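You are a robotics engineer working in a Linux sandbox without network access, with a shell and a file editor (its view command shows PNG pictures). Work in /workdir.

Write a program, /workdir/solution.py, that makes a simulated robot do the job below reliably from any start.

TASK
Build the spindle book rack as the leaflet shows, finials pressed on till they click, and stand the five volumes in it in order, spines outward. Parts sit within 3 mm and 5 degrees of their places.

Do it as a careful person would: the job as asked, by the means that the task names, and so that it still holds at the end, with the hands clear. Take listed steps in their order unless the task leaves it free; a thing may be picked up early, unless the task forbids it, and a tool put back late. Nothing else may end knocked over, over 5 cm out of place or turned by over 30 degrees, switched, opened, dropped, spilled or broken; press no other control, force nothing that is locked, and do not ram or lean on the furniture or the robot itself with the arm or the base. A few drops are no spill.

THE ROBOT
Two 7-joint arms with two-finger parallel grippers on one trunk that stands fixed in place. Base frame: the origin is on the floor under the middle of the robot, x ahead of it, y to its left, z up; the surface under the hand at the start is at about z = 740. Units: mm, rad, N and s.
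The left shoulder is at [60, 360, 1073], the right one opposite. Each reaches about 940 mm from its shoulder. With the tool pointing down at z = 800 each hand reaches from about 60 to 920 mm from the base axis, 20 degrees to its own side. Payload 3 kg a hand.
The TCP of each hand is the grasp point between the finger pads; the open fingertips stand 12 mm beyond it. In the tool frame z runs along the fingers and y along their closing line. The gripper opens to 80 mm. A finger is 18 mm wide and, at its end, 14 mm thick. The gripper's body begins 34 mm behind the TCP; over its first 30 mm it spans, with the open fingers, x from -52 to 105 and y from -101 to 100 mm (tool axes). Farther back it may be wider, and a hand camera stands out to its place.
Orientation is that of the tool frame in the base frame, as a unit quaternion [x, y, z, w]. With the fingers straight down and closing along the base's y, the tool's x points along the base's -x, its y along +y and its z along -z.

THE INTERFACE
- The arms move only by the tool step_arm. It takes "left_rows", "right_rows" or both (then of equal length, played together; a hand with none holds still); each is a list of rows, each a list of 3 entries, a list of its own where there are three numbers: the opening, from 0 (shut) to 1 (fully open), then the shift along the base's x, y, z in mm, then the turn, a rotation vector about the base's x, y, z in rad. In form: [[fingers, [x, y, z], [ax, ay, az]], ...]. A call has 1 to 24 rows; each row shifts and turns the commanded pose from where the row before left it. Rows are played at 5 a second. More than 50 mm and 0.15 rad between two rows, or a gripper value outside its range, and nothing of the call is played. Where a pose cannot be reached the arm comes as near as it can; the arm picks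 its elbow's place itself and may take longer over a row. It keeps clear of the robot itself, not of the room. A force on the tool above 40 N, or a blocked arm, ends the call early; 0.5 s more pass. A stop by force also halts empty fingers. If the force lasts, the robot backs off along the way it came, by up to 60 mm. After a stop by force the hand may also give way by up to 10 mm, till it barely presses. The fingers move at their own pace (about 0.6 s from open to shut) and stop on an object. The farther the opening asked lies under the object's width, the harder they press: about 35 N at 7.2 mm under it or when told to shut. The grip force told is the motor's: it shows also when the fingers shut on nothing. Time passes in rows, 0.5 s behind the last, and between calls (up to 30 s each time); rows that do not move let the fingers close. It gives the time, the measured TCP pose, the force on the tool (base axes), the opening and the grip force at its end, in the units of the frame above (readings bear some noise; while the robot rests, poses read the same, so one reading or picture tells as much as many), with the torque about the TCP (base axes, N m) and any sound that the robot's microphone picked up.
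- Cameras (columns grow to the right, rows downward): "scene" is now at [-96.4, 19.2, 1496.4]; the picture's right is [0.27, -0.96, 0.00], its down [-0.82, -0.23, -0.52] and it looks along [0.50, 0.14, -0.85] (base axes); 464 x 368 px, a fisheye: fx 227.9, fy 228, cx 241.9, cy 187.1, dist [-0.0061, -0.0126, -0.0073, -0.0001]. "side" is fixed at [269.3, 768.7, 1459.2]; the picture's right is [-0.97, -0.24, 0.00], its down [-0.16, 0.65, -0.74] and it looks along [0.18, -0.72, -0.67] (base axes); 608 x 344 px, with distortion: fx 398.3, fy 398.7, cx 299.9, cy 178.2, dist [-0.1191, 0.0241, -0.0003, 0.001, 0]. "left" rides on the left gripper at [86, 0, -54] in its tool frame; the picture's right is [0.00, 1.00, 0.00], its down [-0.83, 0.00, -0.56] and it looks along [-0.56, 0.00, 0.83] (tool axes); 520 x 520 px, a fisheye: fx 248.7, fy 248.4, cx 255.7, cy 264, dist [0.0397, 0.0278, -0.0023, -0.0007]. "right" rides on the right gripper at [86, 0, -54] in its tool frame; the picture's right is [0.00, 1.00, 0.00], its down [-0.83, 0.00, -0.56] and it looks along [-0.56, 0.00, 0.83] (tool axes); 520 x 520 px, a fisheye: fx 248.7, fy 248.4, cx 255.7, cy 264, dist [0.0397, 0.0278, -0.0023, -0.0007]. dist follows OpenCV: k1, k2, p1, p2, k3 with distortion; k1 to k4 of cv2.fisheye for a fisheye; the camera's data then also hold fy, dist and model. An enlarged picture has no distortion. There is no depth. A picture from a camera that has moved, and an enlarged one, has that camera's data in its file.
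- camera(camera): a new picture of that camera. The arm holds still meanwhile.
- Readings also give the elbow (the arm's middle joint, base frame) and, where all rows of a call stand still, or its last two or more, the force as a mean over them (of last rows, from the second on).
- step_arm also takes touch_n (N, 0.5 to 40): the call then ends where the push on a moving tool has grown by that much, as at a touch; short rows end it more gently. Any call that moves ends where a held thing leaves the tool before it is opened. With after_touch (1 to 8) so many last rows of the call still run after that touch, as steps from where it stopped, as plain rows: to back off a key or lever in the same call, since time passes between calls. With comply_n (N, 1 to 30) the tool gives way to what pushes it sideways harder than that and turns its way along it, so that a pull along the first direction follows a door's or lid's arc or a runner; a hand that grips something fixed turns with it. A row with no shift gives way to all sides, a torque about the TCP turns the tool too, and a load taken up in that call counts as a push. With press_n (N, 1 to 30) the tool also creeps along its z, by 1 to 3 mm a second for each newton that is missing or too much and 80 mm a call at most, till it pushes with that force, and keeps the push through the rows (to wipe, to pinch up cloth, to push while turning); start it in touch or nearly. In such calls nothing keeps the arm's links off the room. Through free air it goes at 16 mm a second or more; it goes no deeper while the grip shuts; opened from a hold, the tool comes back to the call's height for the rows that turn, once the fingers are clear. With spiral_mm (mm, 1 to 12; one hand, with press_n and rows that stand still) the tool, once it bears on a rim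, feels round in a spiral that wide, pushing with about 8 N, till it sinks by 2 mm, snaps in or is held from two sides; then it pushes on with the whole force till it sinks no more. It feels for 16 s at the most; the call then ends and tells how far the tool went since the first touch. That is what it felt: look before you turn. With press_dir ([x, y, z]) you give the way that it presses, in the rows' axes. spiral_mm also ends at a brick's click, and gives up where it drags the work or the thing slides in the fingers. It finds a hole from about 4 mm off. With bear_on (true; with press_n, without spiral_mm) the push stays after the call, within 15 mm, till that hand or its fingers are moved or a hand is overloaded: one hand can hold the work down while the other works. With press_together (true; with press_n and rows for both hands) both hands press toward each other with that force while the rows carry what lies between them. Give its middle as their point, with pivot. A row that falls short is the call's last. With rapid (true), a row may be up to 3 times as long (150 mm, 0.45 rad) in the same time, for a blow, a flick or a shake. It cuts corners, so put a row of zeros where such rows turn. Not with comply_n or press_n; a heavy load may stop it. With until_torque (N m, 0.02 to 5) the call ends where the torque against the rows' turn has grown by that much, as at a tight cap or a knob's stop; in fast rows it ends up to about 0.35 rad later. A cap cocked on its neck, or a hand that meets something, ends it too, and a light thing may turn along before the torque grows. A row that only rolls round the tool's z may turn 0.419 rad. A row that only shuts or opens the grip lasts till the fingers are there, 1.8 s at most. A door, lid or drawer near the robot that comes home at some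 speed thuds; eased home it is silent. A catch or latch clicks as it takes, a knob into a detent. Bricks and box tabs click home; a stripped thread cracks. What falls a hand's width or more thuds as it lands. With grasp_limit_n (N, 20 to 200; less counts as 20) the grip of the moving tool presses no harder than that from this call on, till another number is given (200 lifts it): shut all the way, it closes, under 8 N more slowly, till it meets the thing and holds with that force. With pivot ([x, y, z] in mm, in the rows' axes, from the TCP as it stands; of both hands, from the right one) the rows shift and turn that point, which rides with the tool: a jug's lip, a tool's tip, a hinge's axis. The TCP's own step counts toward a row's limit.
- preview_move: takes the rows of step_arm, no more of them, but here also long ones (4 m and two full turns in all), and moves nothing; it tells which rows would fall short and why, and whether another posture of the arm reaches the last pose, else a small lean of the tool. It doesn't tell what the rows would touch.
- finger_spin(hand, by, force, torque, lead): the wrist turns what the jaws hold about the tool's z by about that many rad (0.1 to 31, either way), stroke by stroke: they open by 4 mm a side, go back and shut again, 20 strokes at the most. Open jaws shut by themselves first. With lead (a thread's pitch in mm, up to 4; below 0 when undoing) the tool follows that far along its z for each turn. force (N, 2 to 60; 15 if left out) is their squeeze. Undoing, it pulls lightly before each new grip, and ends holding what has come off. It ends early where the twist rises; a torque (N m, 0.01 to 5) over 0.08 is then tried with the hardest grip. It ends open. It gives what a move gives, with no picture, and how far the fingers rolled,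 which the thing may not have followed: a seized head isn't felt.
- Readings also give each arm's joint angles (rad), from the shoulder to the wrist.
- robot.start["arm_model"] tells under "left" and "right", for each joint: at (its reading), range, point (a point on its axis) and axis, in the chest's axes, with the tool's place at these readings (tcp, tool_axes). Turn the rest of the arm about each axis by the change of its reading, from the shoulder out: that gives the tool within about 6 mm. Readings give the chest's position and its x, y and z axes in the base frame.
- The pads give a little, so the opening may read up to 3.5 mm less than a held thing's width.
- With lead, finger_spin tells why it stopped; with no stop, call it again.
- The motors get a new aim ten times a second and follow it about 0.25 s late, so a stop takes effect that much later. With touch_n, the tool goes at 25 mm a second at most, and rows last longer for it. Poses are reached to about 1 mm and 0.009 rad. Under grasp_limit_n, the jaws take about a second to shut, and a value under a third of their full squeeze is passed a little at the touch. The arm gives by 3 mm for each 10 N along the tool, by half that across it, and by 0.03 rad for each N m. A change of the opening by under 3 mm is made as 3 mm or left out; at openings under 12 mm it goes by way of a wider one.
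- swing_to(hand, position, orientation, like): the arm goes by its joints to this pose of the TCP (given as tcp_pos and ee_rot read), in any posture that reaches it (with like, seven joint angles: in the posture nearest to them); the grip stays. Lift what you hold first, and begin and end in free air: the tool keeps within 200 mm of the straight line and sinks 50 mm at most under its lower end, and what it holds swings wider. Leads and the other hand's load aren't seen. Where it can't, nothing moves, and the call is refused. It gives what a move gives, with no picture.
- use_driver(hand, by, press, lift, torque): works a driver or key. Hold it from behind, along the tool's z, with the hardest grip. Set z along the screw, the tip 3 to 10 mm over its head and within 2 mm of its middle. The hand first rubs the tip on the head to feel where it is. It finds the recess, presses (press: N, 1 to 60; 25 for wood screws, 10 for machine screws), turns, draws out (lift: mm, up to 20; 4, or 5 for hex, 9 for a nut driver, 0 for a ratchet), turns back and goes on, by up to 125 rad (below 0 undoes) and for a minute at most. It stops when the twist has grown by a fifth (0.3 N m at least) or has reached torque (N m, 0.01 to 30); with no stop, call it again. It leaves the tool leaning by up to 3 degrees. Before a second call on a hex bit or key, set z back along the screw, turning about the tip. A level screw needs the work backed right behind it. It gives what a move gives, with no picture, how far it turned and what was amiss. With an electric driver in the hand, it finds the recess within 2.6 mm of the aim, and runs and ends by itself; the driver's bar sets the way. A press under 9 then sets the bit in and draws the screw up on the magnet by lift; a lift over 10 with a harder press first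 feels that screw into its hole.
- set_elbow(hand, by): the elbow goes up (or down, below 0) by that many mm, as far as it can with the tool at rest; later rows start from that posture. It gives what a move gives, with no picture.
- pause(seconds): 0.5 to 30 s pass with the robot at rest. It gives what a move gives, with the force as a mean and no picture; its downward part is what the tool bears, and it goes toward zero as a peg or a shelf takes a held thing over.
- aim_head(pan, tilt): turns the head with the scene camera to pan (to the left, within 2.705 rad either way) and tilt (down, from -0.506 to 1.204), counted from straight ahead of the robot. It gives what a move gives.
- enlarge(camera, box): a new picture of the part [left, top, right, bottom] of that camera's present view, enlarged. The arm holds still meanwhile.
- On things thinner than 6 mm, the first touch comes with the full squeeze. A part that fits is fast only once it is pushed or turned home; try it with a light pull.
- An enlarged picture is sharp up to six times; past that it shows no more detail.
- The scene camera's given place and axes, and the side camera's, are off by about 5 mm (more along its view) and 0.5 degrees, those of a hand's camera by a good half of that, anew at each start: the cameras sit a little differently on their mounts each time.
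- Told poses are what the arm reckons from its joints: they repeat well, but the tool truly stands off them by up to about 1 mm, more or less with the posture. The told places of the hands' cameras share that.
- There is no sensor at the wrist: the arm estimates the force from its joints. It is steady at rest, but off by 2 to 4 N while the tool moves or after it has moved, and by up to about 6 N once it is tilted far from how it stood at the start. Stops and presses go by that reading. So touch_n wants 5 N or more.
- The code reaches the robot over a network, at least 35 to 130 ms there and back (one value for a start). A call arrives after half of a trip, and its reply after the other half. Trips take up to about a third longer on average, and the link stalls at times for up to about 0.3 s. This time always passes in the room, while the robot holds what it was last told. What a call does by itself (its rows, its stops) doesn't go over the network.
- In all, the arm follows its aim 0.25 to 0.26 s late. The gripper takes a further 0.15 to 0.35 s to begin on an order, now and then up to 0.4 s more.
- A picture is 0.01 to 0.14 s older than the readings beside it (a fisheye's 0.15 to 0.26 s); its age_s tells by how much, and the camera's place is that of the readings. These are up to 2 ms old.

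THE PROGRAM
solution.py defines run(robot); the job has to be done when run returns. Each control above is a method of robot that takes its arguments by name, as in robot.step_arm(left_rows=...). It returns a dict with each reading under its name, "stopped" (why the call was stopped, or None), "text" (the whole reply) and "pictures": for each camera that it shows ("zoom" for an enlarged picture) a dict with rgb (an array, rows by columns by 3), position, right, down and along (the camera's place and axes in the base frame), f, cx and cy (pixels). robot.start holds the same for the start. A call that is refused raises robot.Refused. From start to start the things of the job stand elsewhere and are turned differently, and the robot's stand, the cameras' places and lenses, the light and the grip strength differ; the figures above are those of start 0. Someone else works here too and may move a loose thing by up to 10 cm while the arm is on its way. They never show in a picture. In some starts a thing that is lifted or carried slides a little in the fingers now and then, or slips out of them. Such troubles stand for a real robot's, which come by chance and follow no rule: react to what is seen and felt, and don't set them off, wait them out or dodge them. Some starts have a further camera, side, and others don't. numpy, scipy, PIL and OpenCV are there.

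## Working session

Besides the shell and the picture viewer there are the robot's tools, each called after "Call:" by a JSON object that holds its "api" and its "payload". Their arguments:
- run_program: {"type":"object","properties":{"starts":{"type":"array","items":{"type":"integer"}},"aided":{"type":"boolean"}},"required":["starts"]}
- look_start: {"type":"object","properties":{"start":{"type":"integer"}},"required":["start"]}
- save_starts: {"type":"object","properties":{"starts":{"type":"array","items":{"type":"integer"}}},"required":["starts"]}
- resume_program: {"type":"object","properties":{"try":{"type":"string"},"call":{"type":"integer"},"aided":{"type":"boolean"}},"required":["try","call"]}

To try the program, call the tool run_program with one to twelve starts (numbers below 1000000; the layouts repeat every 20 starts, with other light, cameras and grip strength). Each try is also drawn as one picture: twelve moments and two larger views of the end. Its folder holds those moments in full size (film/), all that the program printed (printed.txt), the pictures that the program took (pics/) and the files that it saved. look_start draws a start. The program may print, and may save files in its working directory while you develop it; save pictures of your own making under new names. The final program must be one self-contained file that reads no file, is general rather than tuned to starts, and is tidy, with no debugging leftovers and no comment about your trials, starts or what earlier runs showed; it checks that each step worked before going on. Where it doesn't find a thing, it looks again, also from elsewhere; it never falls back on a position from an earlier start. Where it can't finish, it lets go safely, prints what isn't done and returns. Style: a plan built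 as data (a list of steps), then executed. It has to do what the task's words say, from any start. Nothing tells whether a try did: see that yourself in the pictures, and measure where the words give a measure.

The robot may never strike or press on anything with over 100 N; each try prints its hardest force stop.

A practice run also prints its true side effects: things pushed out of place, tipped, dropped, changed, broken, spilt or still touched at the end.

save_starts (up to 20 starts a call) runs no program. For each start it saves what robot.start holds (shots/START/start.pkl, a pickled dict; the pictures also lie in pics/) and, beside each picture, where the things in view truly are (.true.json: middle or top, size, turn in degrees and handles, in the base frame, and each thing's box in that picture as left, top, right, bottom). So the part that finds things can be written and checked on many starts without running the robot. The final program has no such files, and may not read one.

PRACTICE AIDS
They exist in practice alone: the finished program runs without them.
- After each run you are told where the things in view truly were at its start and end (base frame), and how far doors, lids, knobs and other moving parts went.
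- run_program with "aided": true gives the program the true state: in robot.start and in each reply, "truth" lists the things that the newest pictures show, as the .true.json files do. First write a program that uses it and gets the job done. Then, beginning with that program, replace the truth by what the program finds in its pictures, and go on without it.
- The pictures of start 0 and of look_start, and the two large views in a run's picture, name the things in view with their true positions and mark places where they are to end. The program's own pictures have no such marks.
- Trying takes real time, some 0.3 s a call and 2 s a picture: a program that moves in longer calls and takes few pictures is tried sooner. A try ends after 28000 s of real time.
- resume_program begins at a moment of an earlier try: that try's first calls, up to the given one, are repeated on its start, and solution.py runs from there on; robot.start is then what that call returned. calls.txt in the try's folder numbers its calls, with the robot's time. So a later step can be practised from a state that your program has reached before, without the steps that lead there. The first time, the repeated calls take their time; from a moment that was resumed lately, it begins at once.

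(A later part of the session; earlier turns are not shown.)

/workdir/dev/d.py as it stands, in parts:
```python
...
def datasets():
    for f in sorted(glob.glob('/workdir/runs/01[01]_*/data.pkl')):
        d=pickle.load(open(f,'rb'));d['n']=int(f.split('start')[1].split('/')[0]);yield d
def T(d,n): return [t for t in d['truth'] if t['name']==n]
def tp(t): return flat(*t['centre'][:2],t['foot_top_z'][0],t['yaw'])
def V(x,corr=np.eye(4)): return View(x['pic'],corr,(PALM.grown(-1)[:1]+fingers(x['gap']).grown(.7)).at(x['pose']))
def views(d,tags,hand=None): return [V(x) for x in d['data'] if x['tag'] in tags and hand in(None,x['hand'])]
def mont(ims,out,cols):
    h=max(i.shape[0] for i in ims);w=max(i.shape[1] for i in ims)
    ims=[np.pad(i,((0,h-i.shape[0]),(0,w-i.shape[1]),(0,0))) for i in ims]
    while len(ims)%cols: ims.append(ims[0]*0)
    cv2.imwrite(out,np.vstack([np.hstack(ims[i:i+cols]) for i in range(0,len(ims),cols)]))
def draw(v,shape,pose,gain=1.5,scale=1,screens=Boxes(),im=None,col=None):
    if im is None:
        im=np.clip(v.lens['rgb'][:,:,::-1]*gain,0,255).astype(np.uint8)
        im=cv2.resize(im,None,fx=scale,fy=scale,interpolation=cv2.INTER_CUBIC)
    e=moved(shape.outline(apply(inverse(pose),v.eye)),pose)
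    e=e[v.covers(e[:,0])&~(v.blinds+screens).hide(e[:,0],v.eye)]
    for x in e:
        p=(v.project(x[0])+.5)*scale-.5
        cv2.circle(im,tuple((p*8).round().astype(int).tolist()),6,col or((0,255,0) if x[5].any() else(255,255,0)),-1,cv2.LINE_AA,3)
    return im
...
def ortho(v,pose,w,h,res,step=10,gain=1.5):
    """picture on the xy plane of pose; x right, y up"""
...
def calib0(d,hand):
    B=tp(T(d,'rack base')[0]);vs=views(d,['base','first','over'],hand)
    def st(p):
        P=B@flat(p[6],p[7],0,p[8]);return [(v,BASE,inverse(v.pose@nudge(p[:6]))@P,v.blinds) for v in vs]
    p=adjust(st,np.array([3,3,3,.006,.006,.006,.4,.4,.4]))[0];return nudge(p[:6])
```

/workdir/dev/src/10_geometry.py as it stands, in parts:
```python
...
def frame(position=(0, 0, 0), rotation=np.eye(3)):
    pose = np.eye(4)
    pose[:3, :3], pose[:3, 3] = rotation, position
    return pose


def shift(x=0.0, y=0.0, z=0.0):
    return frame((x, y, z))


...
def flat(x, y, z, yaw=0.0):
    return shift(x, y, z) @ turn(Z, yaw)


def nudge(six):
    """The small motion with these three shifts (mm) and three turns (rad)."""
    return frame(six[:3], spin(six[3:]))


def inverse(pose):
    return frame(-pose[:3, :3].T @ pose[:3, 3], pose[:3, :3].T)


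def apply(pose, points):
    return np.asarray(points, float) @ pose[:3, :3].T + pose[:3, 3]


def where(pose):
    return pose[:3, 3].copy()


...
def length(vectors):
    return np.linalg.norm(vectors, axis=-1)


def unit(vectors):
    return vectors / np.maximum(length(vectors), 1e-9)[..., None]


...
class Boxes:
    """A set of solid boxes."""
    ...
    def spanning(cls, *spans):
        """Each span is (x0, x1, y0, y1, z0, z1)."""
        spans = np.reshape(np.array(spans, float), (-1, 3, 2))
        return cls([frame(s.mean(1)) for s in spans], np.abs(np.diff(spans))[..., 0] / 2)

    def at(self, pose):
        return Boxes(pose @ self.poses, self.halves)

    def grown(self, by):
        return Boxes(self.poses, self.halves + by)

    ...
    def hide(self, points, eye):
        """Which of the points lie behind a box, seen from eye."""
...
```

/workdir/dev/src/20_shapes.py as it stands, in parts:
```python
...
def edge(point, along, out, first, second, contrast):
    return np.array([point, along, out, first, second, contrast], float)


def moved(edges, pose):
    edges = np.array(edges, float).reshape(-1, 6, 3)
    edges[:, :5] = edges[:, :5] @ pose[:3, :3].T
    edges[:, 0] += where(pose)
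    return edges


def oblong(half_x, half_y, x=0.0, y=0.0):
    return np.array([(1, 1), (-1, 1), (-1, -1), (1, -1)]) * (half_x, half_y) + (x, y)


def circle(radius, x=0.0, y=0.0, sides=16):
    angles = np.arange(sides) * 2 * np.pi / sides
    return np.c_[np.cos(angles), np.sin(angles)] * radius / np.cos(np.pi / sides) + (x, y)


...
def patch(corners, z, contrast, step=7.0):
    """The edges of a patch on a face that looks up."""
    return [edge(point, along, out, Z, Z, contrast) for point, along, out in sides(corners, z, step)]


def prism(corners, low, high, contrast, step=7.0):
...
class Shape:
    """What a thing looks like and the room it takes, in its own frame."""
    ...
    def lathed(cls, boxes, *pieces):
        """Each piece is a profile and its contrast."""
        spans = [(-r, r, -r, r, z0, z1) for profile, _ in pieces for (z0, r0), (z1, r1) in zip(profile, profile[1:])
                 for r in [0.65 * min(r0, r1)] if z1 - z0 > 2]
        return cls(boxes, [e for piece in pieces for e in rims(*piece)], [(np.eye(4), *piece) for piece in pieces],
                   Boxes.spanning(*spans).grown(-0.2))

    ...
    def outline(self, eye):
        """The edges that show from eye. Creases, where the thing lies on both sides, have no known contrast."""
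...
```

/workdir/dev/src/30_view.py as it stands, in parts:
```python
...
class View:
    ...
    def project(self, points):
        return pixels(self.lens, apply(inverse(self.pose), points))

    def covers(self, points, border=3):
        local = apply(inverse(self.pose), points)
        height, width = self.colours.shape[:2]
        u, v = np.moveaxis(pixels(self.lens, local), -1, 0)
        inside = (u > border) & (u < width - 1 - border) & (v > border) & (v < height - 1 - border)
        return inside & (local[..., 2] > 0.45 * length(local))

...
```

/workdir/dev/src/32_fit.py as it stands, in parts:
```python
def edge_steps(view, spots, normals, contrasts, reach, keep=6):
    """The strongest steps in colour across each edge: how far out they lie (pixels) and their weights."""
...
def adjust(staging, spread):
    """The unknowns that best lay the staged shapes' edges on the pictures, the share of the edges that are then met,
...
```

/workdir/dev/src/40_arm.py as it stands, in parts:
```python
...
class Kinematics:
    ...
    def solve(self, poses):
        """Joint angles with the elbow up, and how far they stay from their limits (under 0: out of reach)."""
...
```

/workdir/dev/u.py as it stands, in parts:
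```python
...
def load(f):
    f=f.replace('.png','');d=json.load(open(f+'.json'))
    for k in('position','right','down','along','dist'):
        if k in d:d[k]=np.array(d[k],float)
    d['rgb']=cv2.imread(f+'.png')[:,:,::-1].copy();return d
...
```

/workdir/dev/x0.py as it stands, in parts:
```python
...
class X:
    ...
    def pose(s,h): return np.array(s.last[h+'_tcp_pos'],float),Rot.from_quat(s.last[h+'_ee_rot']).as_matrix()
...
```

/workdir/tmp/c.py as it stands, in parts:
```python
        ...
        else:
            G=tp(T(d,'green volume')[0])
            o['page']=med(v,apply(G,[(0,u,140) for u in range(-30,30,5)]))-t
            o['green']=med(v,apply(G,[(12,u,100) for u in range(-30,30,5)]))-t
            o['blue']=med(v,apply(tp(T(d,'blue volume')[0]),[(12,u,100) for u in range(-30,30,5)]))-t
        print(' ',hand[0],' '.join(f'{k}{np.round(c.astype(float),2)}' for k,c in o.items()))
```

View /workdir/tmp/a.png

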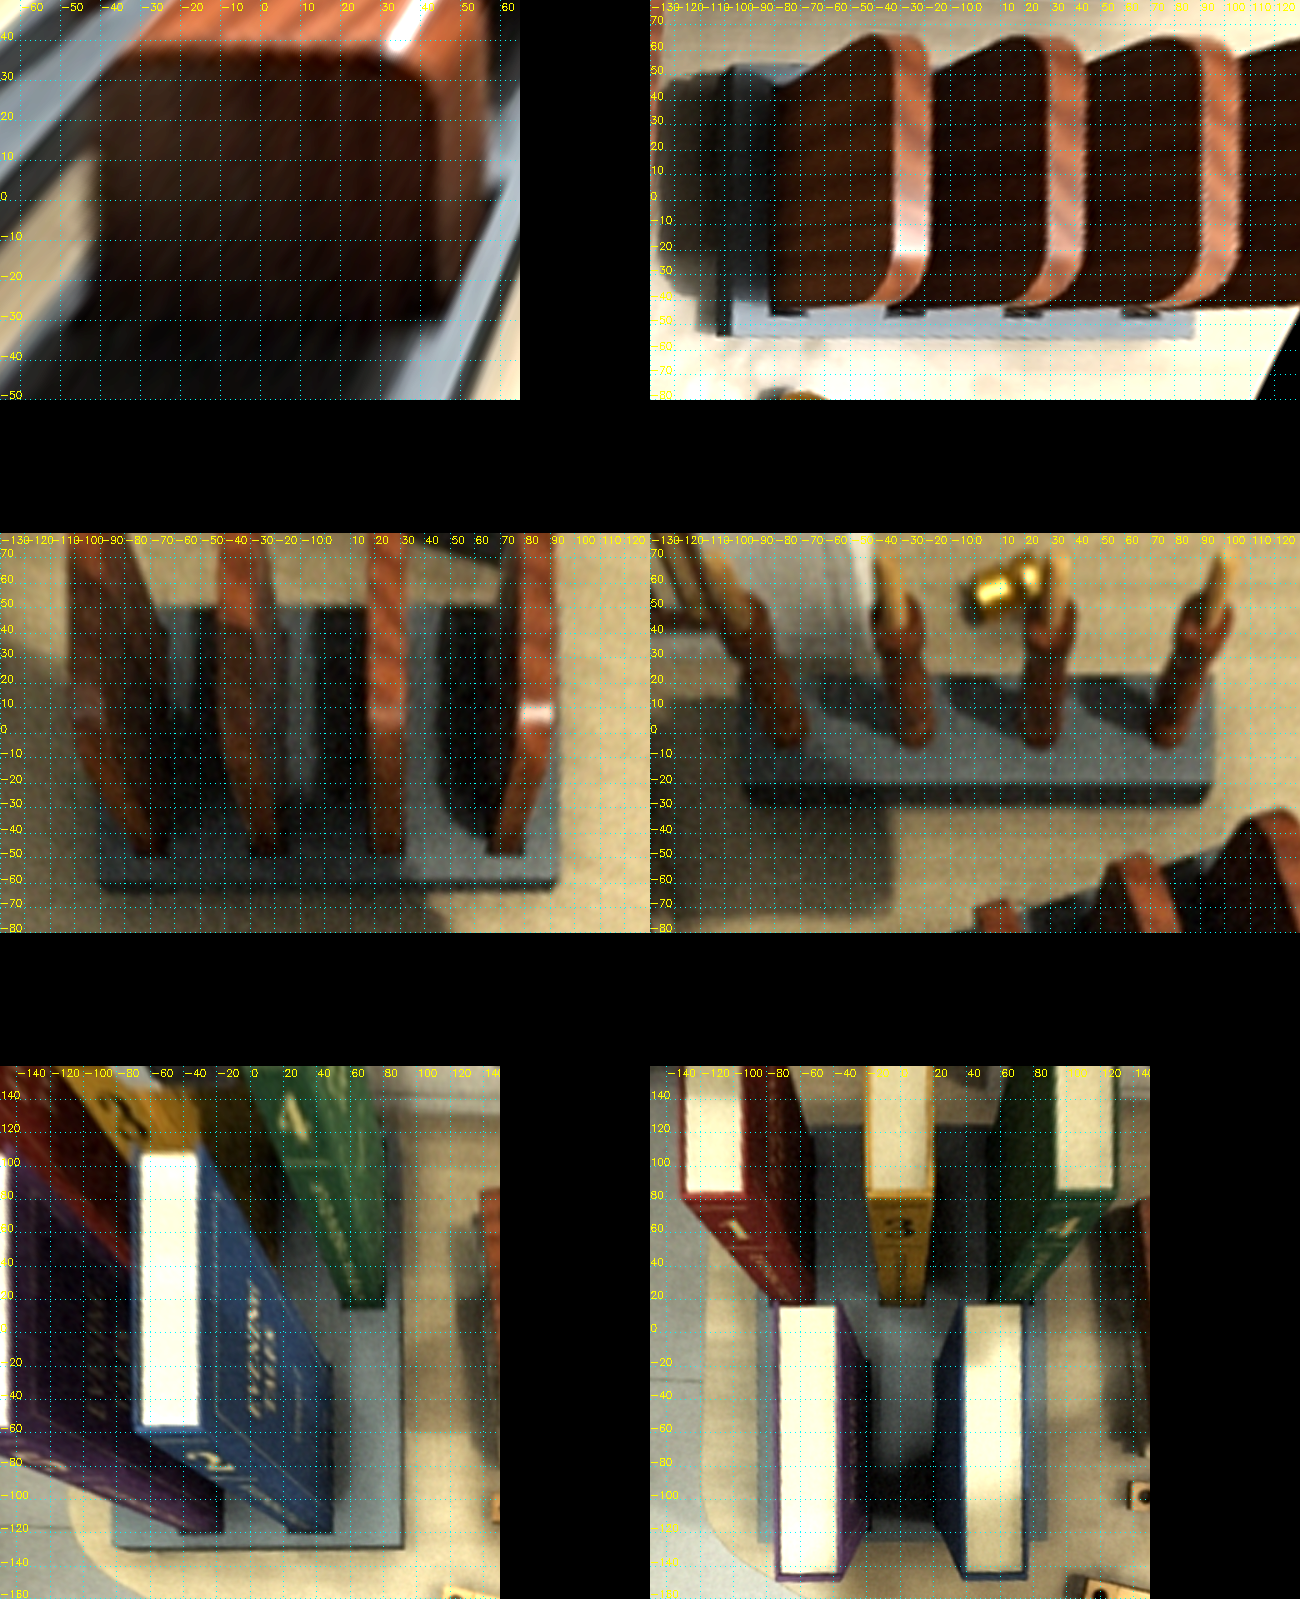

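```bash
cd /workdir; cat > dev/m.py <<'E'
# parametrised models for measuring
from d import *
def m_base(hx=118.5,hy=72.5,lo=14,pu=101.5,pv=56,hr=6.1,pitch=39.2,sv=-8,sw=6.4,sl=45.4,hz=33):
    return Shape(Boxes.spanning((-124, 124, -78, 78, 0, 9), (-118, 118, -72, 72, 9, 34)),
    prism(oblong(hx, hy), lo, 34, MAHOGANY, 9.3)
    + [e for a in(-1,1) for b in(-1,1) for e in patch(circle(hr, a*pu,b*pv), hz, DARK)]
    + [e for k in (-1.5,-.5,.5,1.5) for e in patch(oblong(sw, sl,k*pitch,sv), hz, DARK)])
SIDEWAYS=frame(rotation=np.array([Y,Z,X]).T)
def m_div(r=20,t=5.8,h=76,l=45):
    a=np.radians([0,22.5,45,67.5,90]);arc=np.c_[l-r+r*np.cos(a),h-r+r*np.sin(a)]
    return Shape(Boxes.spanning((-45,45,0,76,-6,6)),prism(np.r_[[(-l,0),(l,0)],arc,arc[::-1]*(-1,1)],-t,t,MAHOGANY,6.4),cores=Boxes.spanning((-43,43,2,62,-4,4),(-32,32,2,74,-4,4))).at(SIDEWAYS)
def m_spindle(t=14,c1=22,n1=27,b=42,n2=58,c2=63,sh=73,rn=7,rb=8.5,rc=9,rp=4,tip=2):
    return Shape.lathed(Boxes.spanning((-9,9,-9,9,14,74),(-4,4,-4,4,74,96)),
      ([(t,rc),(c1,rc),(n1,rn),(b,rb),(n2,rn),(c2,rc),(sh,rc)],MAHOGANY),([(sh,rp),(96-tip,rp),(96,2.8)],(1,0,1)))
def m_rail(long=True,hl=110.5,hu=101.5,hw=9,hr=4.6,lap=18,h=14):
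    z=7 if long else h
    e=prism(oblong(hl-lap if long else hl,hw),0,h,BEECH,7.3)
    e=[x for x in e if not(long and abs(x[0,0])>hl-lap-.1 and x[0,2]<7)]
    for s in(-1,1):
        if long: e+=[x for x in prism(oblong(lap/2,hw,s*(hl-lap/2)),0,7,BEECH,6.2) if abs(x[0,0])>hl-lap+.1]
        e+=patch(circle(hr,s*hu,0,12),z,DARK)
    B=Boxes.spanning((-hl+lap,hl-lap,-9,9,0,14),(-hl,hl,-9,9,0 if long else 7,7 if long else 14))
    if not long: e=[x for x in e if not(abs(x[0,0])>hl-lap and x[0,2]<7)]
    return Shape(B,e,cores=B.grown(-1.5))
def m_book(pw=9.7,y0=-46,y1=47,pz=140,hw=12,hl=50):
    return Shape(Boxes.spanning((-12,12,-50,50,0,142)),prism(oblong(hw,hl),0,142,(-.5,0,0),12.7)+patch(oblong(pw,(y1-y0)/2,0,(y1+y0)/2),pz,BRIGHT,5.3),cores=Boxes.spanning((-10,10,-48,48,2,136)))
def m_holder(hx,hy,h): return Shape(Boxes.spanning((-hx,hx,-hy,hy,0,h)),prism(oblong(hx,hy),0,h,SLATE,12.3))
def m_pad(s,xf=9,xb=-9,tip=11,back=-4.5,outer=9.6,inner=0):
    E=[]
    for y in np.linspace(1.5,8.5,5): E.append(edge((xf,s*y,tip),Y,Z+X*-.0,X,Z,DARK))
    for z in np.linspace(-3,9.5,7): E.append(edge((xf,s*outer,z),Z,s*Y,X,X,DARK))
    for y in np.linspace(1,6,4): E.append(edge((xb,s*y,back),Y,-Z,-Z,-X,DARK))
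    return Shape(Boxes(),E)
def measure(build,p0,cases,spread,iters=4,fixed={},rng=1.5,verbose=True):
    """cases: list of [views,pose,screens]"""
    keys=list(p0);p=np.array([p0[k] for k in keys],float)
    for it in range(iters):
        sh=build(**dict(zip(keys,p)),**fixed);alt=[build(**dict(zip(keys,p+.01*e)),**fixed) for e in np.eye(len(p))]
        A=np.eye(len(p))*.5;b=np.zeros(len(p));sups=[]
        for c in cases:
            P,sup,n=fit(sh,c[1],c[0],spread,c[2]);sups.append(sup);Js=[];rs=[];ws=[]
            for v in c[0]:
                eye=apply(inverse(P),v.eye);w=moved(sh.outline(eye),P);wa=[moved(a.outline(eye),P) for a in alt]
                if any(len(x)!=len(w) for x in wa):continue
                ok=v.covers(w[:,0])&~(v.blinds+c[2]).hide(w[:,0],v.eye)&(length(np.cross(w[:,1],unit(w[:,0]-v.eye)))>.25)
                if ok.sum()<3:continue
                w=w[ok];s=v.project(w[:,0]);n=unit(v.project(w[:,0]+.1*w[:,1])-s)[:,::-1]*(1,-1)
                n*=np.where((n*(v.project(w[:,0]+.1*w[:,2])-s)).sum(1)<0,-1,1)[:,None]
                sc=v.lens['f']/length(w[:,0]-v.eye)
                J=[((v.project(x[ok,0])-s)*n).sum(1)*100/sc for x in wa]
                sp=np.r_[spread[:3],np.radians(spread[3:])];loc=apply(inverse(P),w[:,0])
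                J+=[((v.project(apply(P@nudge(.01*sp*e),loc))-s)*n).sum(1)*100/sc for e in np.eye(6)]
                pl,wt=edge_steps(v,s,n,w[:,5],rng*sc+1);r=pl[:,0]/sc
                Js.append(np.array(J).T);rs.append(r);ws.append(wt[:,0]/(1+(r/.7)**2))
            if not Js:continue
            J=np.concatenate(Js);r=np.concatenate(rs);w=np.concatenate(ws);H=J.T@(J*w[:,None]);g=J.T@(w*r);k=len(p)
            Hi=np.linalg.inv(H[k:,k:]+np.eye(6)*2);A+=H[:k,:k]-H[:k,k:]@Hi@H[k:,:k];b+=g[:k]-H[:k,k:]@Hi@g[k:]
        p=p+1.3*np.linalg.solve(A,b)
    if verbose: print(build.__name__,{k:round(float(x),2) for k,x in zip(keys,p)},'support',round(np.mean(sups),2),round(np.min(sups),2))
    return dict(zip(keys,p))
def calib(d,hand,base,pads=None,tr=.4):
    B=tp(T(d,'rack base')[0]);vs=views(d,['base','first','over'],hand)
    F=[x for x in d['data'] if x['tag']=='fingers' and x['hand']==hand] if pads else []
    FV=[V(x) for x in F]
    def st(p):
        P=B@flat(p[6],p[7],0,p[8]);C=nudge(p[:6])
        return [(v,base,inverse(v.pose@C)@P,v.blinds) for v in vs]+[(v,pads[k],inverse(v.pose@C)@x['pose']@shift(y=s*(x['gap']/2+p[9+i])),Boxes()) for i,(v,x) in enumerate(zip(FV,F)) for k,s in enumerate((-1,1))]
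    p=adjust(st,np.array([3,3,3,.006,.006,.006,tr,tr,.4,.15,.15]))[0];return nudge(p[:6]),p
E
cat > tmp/f5.py <<'E'
import sys,time;sys.path.insert(0,'/workdir/dev')
from m import *
DS=list(datasets())
for sc in(1,1.008):
    base=m_base(hx=118.3*sc,hy=72.5*sc,pu=101.3*sc,pv=55.8*sc,pitch=39.15*sc,sl=45.3*sc)
    cases=dict(rail=[],short=[],hold=[],pad=[]);ps=[]
    for d in DS:
      for hand in('right','left'):
        C,p=calib(d,hand,base);ps.append(p);X_=[x for x in d['data'] if x['hand']==hand]
        vs=[V(x,C) for x in X_ if x['tag'] in('base','in','back','over')]
        if d['n']!=35:cases['rail'].append([vs,tp(T(d,'long rail')[0]),Boxes()])
        for x in X_:
            if x['tag']=='fingers': cases['pad']+=[(V(x,C),x)]
    print(sc,np.mean(ps,0)[:3],np.degrees(np.mean(ps,0)[3:6]),np.mean(ps,0)[6:9],np.std(ps,0)[:3])
    measure(m_rail,dict(hl=110.5,hu=101.5,hw=9,hr=4.6,lap=18),cases['rail'],(1,1,0.1,0,0,1))
    for g in(0,1):
      o=[]
      for v,x in cases['pad'][g::2]:
        v.blinds=Boxes();sh=m_pad(-1).at(shift(y=-x['gap']/2))+m_pad(1).at(shift(y=x['gap']/2))
        P,sup,n=fit(sh,x['pose'],[v],(1.5,1.5,1.5,0,0,0));o.append([*where(inverse(x['pose'])@P),sup])
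      print('pads',np.mean(o,0),np.std(o,0))
E
python3 tmp/f5.py
```

```text
1 [0.64 0.15 0.29] [-0.1   0.01 -0.04] [ 0.01 -0.03  0.03] [2.3  2.6  3.13]
m_rail {'hl': 110.84, 'hu': 101.6, 'hw': 9.36, 'hr': 4.18, 'lap': 18.15} support 0.83 0.79
pads [-1.23  0.38  0.07  0.84] [0.76 0.97 0.52 0.04]
pads [-1.53  0.56  0.28  0.94] [0.47 0.93 0.42 0.02]
1.008 [ 0.57  1.02 -1.58] [ 0.03  0.01 -0.  ] [ 0.01 -0.01 -0.01] [2.49 2.63 3.22]
m_rail {'hl': 111.26, 'hu': 102.04, 'hw': 9.34, 'hr': 4.22, 'lap': 18.5} support 0.83 0.8
pads [-0.92  0.2  -1.64  0.83] [0.82 0.98 0.56 0.05]
pads [-1.19  0.47 -1.46  0.94] [0.46 0.97 0.45 0.02]
```

```bash
cd /workdir; cat > tmp/f6.py <<'E'
import sys,time;sys.path.insert(0,'/workdir/dev')
from m import *
DS=list(datasets())
base=m_base(hx=118.3,hy=72.5,pu=101.4,pv=55.9,pitch=39.15,sl=45.3)
pads=[m_pad(s,tip=10.0,back=-5.6) for s in(-1,1)]
K=dict(base=[],div=[],sp=[],book=[],short=[],hd=[],hs=[],hb=[],pad=[]);CAL={}
def mid(a,b): return a@shift(*where(inverse(a)@b)/2)
def ground(P): P=P.copy();P[2,3]=740;return P
for d in DS:
  for hand in('right','left'):
    C,p=calib(d,hand,base,pads,1.0);CAL[d['n'],hand]=C;X_=[x for x in d['data'] if x['hand']==hand]
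    W=lambda *tags:[V(x,C) for x in X_ if x['tag'] in tags]
    print(d['n'],hand[0],p[6:11],end=';')
    for v in W('base'):K['base'].append([[v],tp(T(d,'rack base')[0]),Boxes()])
    for x in X_:
        if x['tag']=='fingers':
            v=V(x,C);v.blinds=Boxes();K['pad'].append([[v],x['pose'],Boxes(),x['gap']])
    if hand=='right':
        D=[tp(t) for t in T(d,'divider')];S=[tp(t) for t in T(d,'spindle')]
        sc=sum([m_div().cores.at(P) for P in D]+[m_spindle().cores.at(P) for P in S]+[Boxes.spanning((-90,90,-52,52,0,15)).at(ground(mid(D[1],D[2]))),Boxes.spanning((-19,19,-92,92,0,18)).at(ground(mid(S[1],S[2])))],Boxes())
        K['div'].append([W('divider','in','back','out'),D[2],sc]);K['div'].append([W('in','back','over'),D[0],sc])
        K['sp'].append([W('spindle'),S[2],sc]);K['sp'].append([W('fingers','in','over'),S[0],sc])
        K['hd'].append([W('in','back','out','over'),ground(mid(D[1],D[2])),sc]);K['hs'].append([W('in','back','out','over','spindle'),ground(mid(S[1],S[2])),sc])
    else:
        G=[tp(T(d,c+' volume')[0]) for c in('green','yellow','red','blue')];G.append(G[3]@shift(-66))
        sc=sum([m_book().cores.at(P) for P in G]+[Boxes.spanning((-84,84,-122,122,0,16)).at(ground(G[1]@shift(0,-68)))],Boxes())
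        K['book'].append([W('green volume','back'),G[0],sc]);K['book'].append([W('blue volume','in'),G[3],sc])
        K['hb'].append([W('in','back','out','over','first'),ground(G[1]@shift(0,-68)),sc])
pickle.dump(CAL,open('/workdir/tmp/cal.pkl','wb'));print()
measure(m_base,dict(hx=118.3,hy=72.5,lo=14,hr=6.1,pitch=39.15,sv=-8,sw=6.4,sl=45.3,hz=33),K['base'],(1,1,1,.2,.2,.5))
measure(m_div,dict(r=20,t=5.8,h=76,l=45),K['div'],(1,1,.5,0,0,.7))
measure(m_spindle,dict(t=14,sh=73,rn=7,rb=8.5,rc=9,rp=4),K['sp'],(1,1,.5,.3,.3,0))
measure(m_book,dict(pw=9.7,y0=-46,y1=47,pz=140,hw=12,hl=50),K['book'],(1,1,.5,0,0,.7))
measure(m_holder,dict(hx=92,hy=54,h=18),K['hd'],(1,1,0,0,0,.7),rng=4)
measure(m_holder,dict(hx=21,hy=95,h=20),K['hs'],(1,1,0,0,0,.7),rng=4)
measure(m_holder,dict(hx=87,hy=125,h=20),K['hb'],(1,1,0,0,0,.7),rng=4)
def m_pads(gap,**k): return m_pad(-1,**k).at(shift(y=-gap/2))+m_pad(1,**k).at(shift(y=gap/2))
for g,G in((0,80),(1,20.1)): measure(m_pads,dict(tip=10,back=-5.6,outer=9.6),K['pad'][g::2],(.1,.3,.1,0,0,0),fixed=dict(gap=G))
ims=[]
for k,sh,i in(('div',m_div(),2),('sp',m_spindle(),2),('book',m_book(),2),('div',m_div(),8),('sp',m_spindle(),8),('book',m_book(),9)):
    vs,P,sc=K[k][i][:3];P=fit(sh,P,vs,(1.5,1.5,.5,0,0,.7),sc)[0];ims.append(draw(vs[-1],sh,P,2,screens=sc))
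mont(ims,'tmp/a.png',3)
E
python3 tmp/f6.py
```

```text
24 r [ 0.3  -1.07 -0.2  -0.12 -0.11];24 l [ 0.09 -2.19 -0.38  0.    0.01];35 r [ 0.55 -0.48 -0.13 -0.06 -0.07];35 l [-0.3  -0.72  0.1  -0.1  -0.09];21 r [ 0.25  0.2   0.41 -0.09 -0.09];21 l [ 1.6  -0.03  0.12 -0.11 -0.09];22 r [ 1.84 -1.19  0.05  0.02  0.01];22 l [ 1.53 -0.34  0.03 -0.09 -0.12];23 r [ 0.69 -0.72  0.49 -0.09 -0.03];23 l [-0.49 -0.32  0.55 -0.06 -0.08];25 r [ 1.17 -0.85 -0.15 -0.06 -0.06];25 l [ 0.47 -1.37 -0.02 -0.11 -0.04];32 r [ 1.27 -0.96 -0.25  0.01 -0.02];32 l [-0.01 -0.51 -0.15 -0.11 -0.06];38 r [ 1.93  0.13 -0.13 -0.1  -0.09];38 l [ 0.34 -0.14  0.08 -0.13 -0.07];
m_base {'hx': 118.65, 'hy': 72.74, 'lo': 15.52, 'hr': 6.08, 'pitch': 39.35, 'sv': -8.11, 'sw': 6.47, 'sl': 45.42, 'hz': 33.24} support 0.89 0.78
m_div {'r': 16.47, 't': 6.19, 'h': 75.08, 'l': 43.65} support 0.79 0.69
m_spindle {'t': 15.03, 'sh': 71.65, 'rn': 6.71, 'rb': 7.81, 'rc': 8.36, 'rp': 3.74} support 0.73 0.61
m_book {'pw': 9.95, 'y0': -47.12, 'y1': 48.38, 'pz': 139.01, 'hw': 11.72, 'hl': 50.08} support 0.79 0.68
m_holder {'hx': 94.72, 'hy': 55.72, 'h': 13.25} support 0.78 0.72
m_holder {'hx': 21.74, 'hy': 95.02, 'h': 17.48} support 0.8 0.72
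m_holder {'hx': 87.83, 'hy': 126.9, 'h': 14.81} support 0.87 0.83
m_pads {'tip': 9.96, 'back': -4.62, 'outer': 9.41} support 0.92 0.77
m_pads {'tip': 10.25, 'back': -4.67, 'outer': 9.47} support 0.94 0.89
```

View /workdir/tmp/a.png

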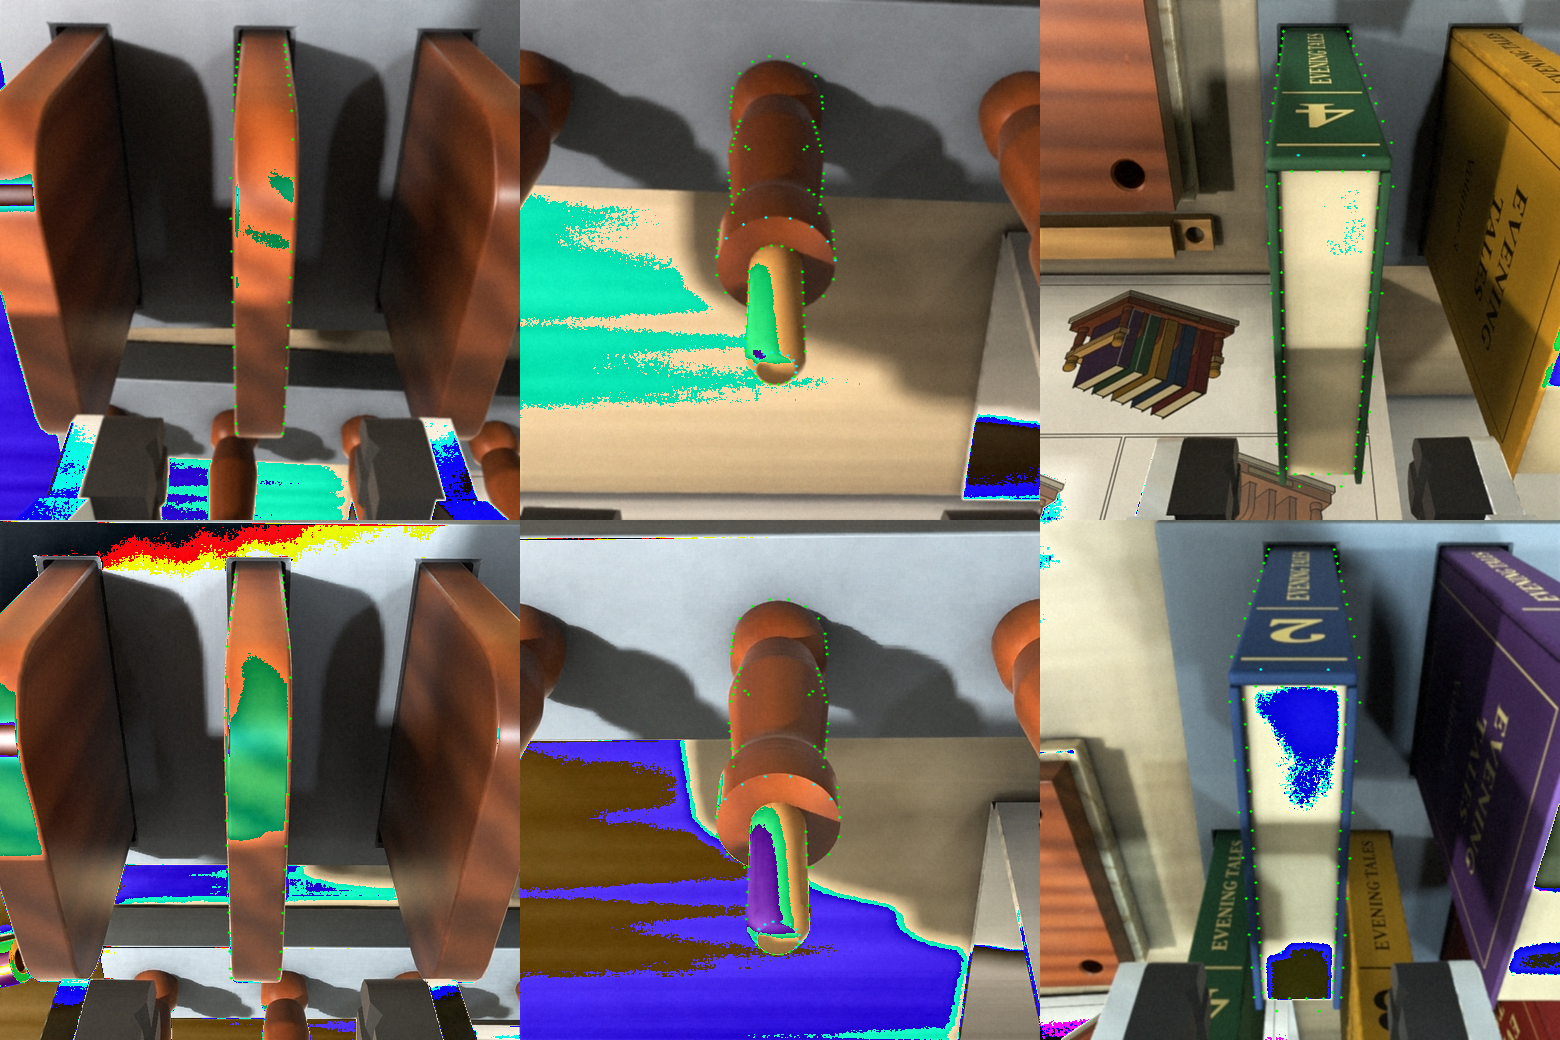

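```bash
cd /workdir; sed -i "s/np.clip(v.lens\['rgb'\]\[:,:,::-1\]\*gain,0,255)/np.clip(v.lens['rgb'][:,:,::-1]*float(gain),0,255)/" dev/d.py
cat > tmp/f7.py <<'E'
import sys,time;sys.path.insert(0,'/workdir/dev')
from m import *
CAL=pickle.load(open('tmp/cal.pkl','rb'));ims=[]
for d in datasets():
  if d['n'] not in(23,25,35,32):continue
  for hand,tag,j in(('right','fingers',0),('right','leaflet',0)):
    x=[x for x in d['data'] if x['hand']==hand and x['tag']==tag][-1 if tag=='fingers' else 0];v=V(x,CAL[d['n'],hand]);P=tp(T(d,'spindle')[j])
    P=fit(m_spindle(sh=72,rc=8.6,rp=3.8),P,[v],(1,1,.3,0,0,0))[0]
    w=unit((v.eye-where(P))*(1,1,0));F=frame(where(P)+50*Z,np.array([np.cross(Z,w),Z,w]).T)
    ims.append(ortho(v,F,30,110,.16,10,2))
mont(ims,'tmp/a.png',8)
E
python3 tmp/f7.py; ls runs/00[5-9]*/pics/*zoom.png | wc -l
```

```text
27
```

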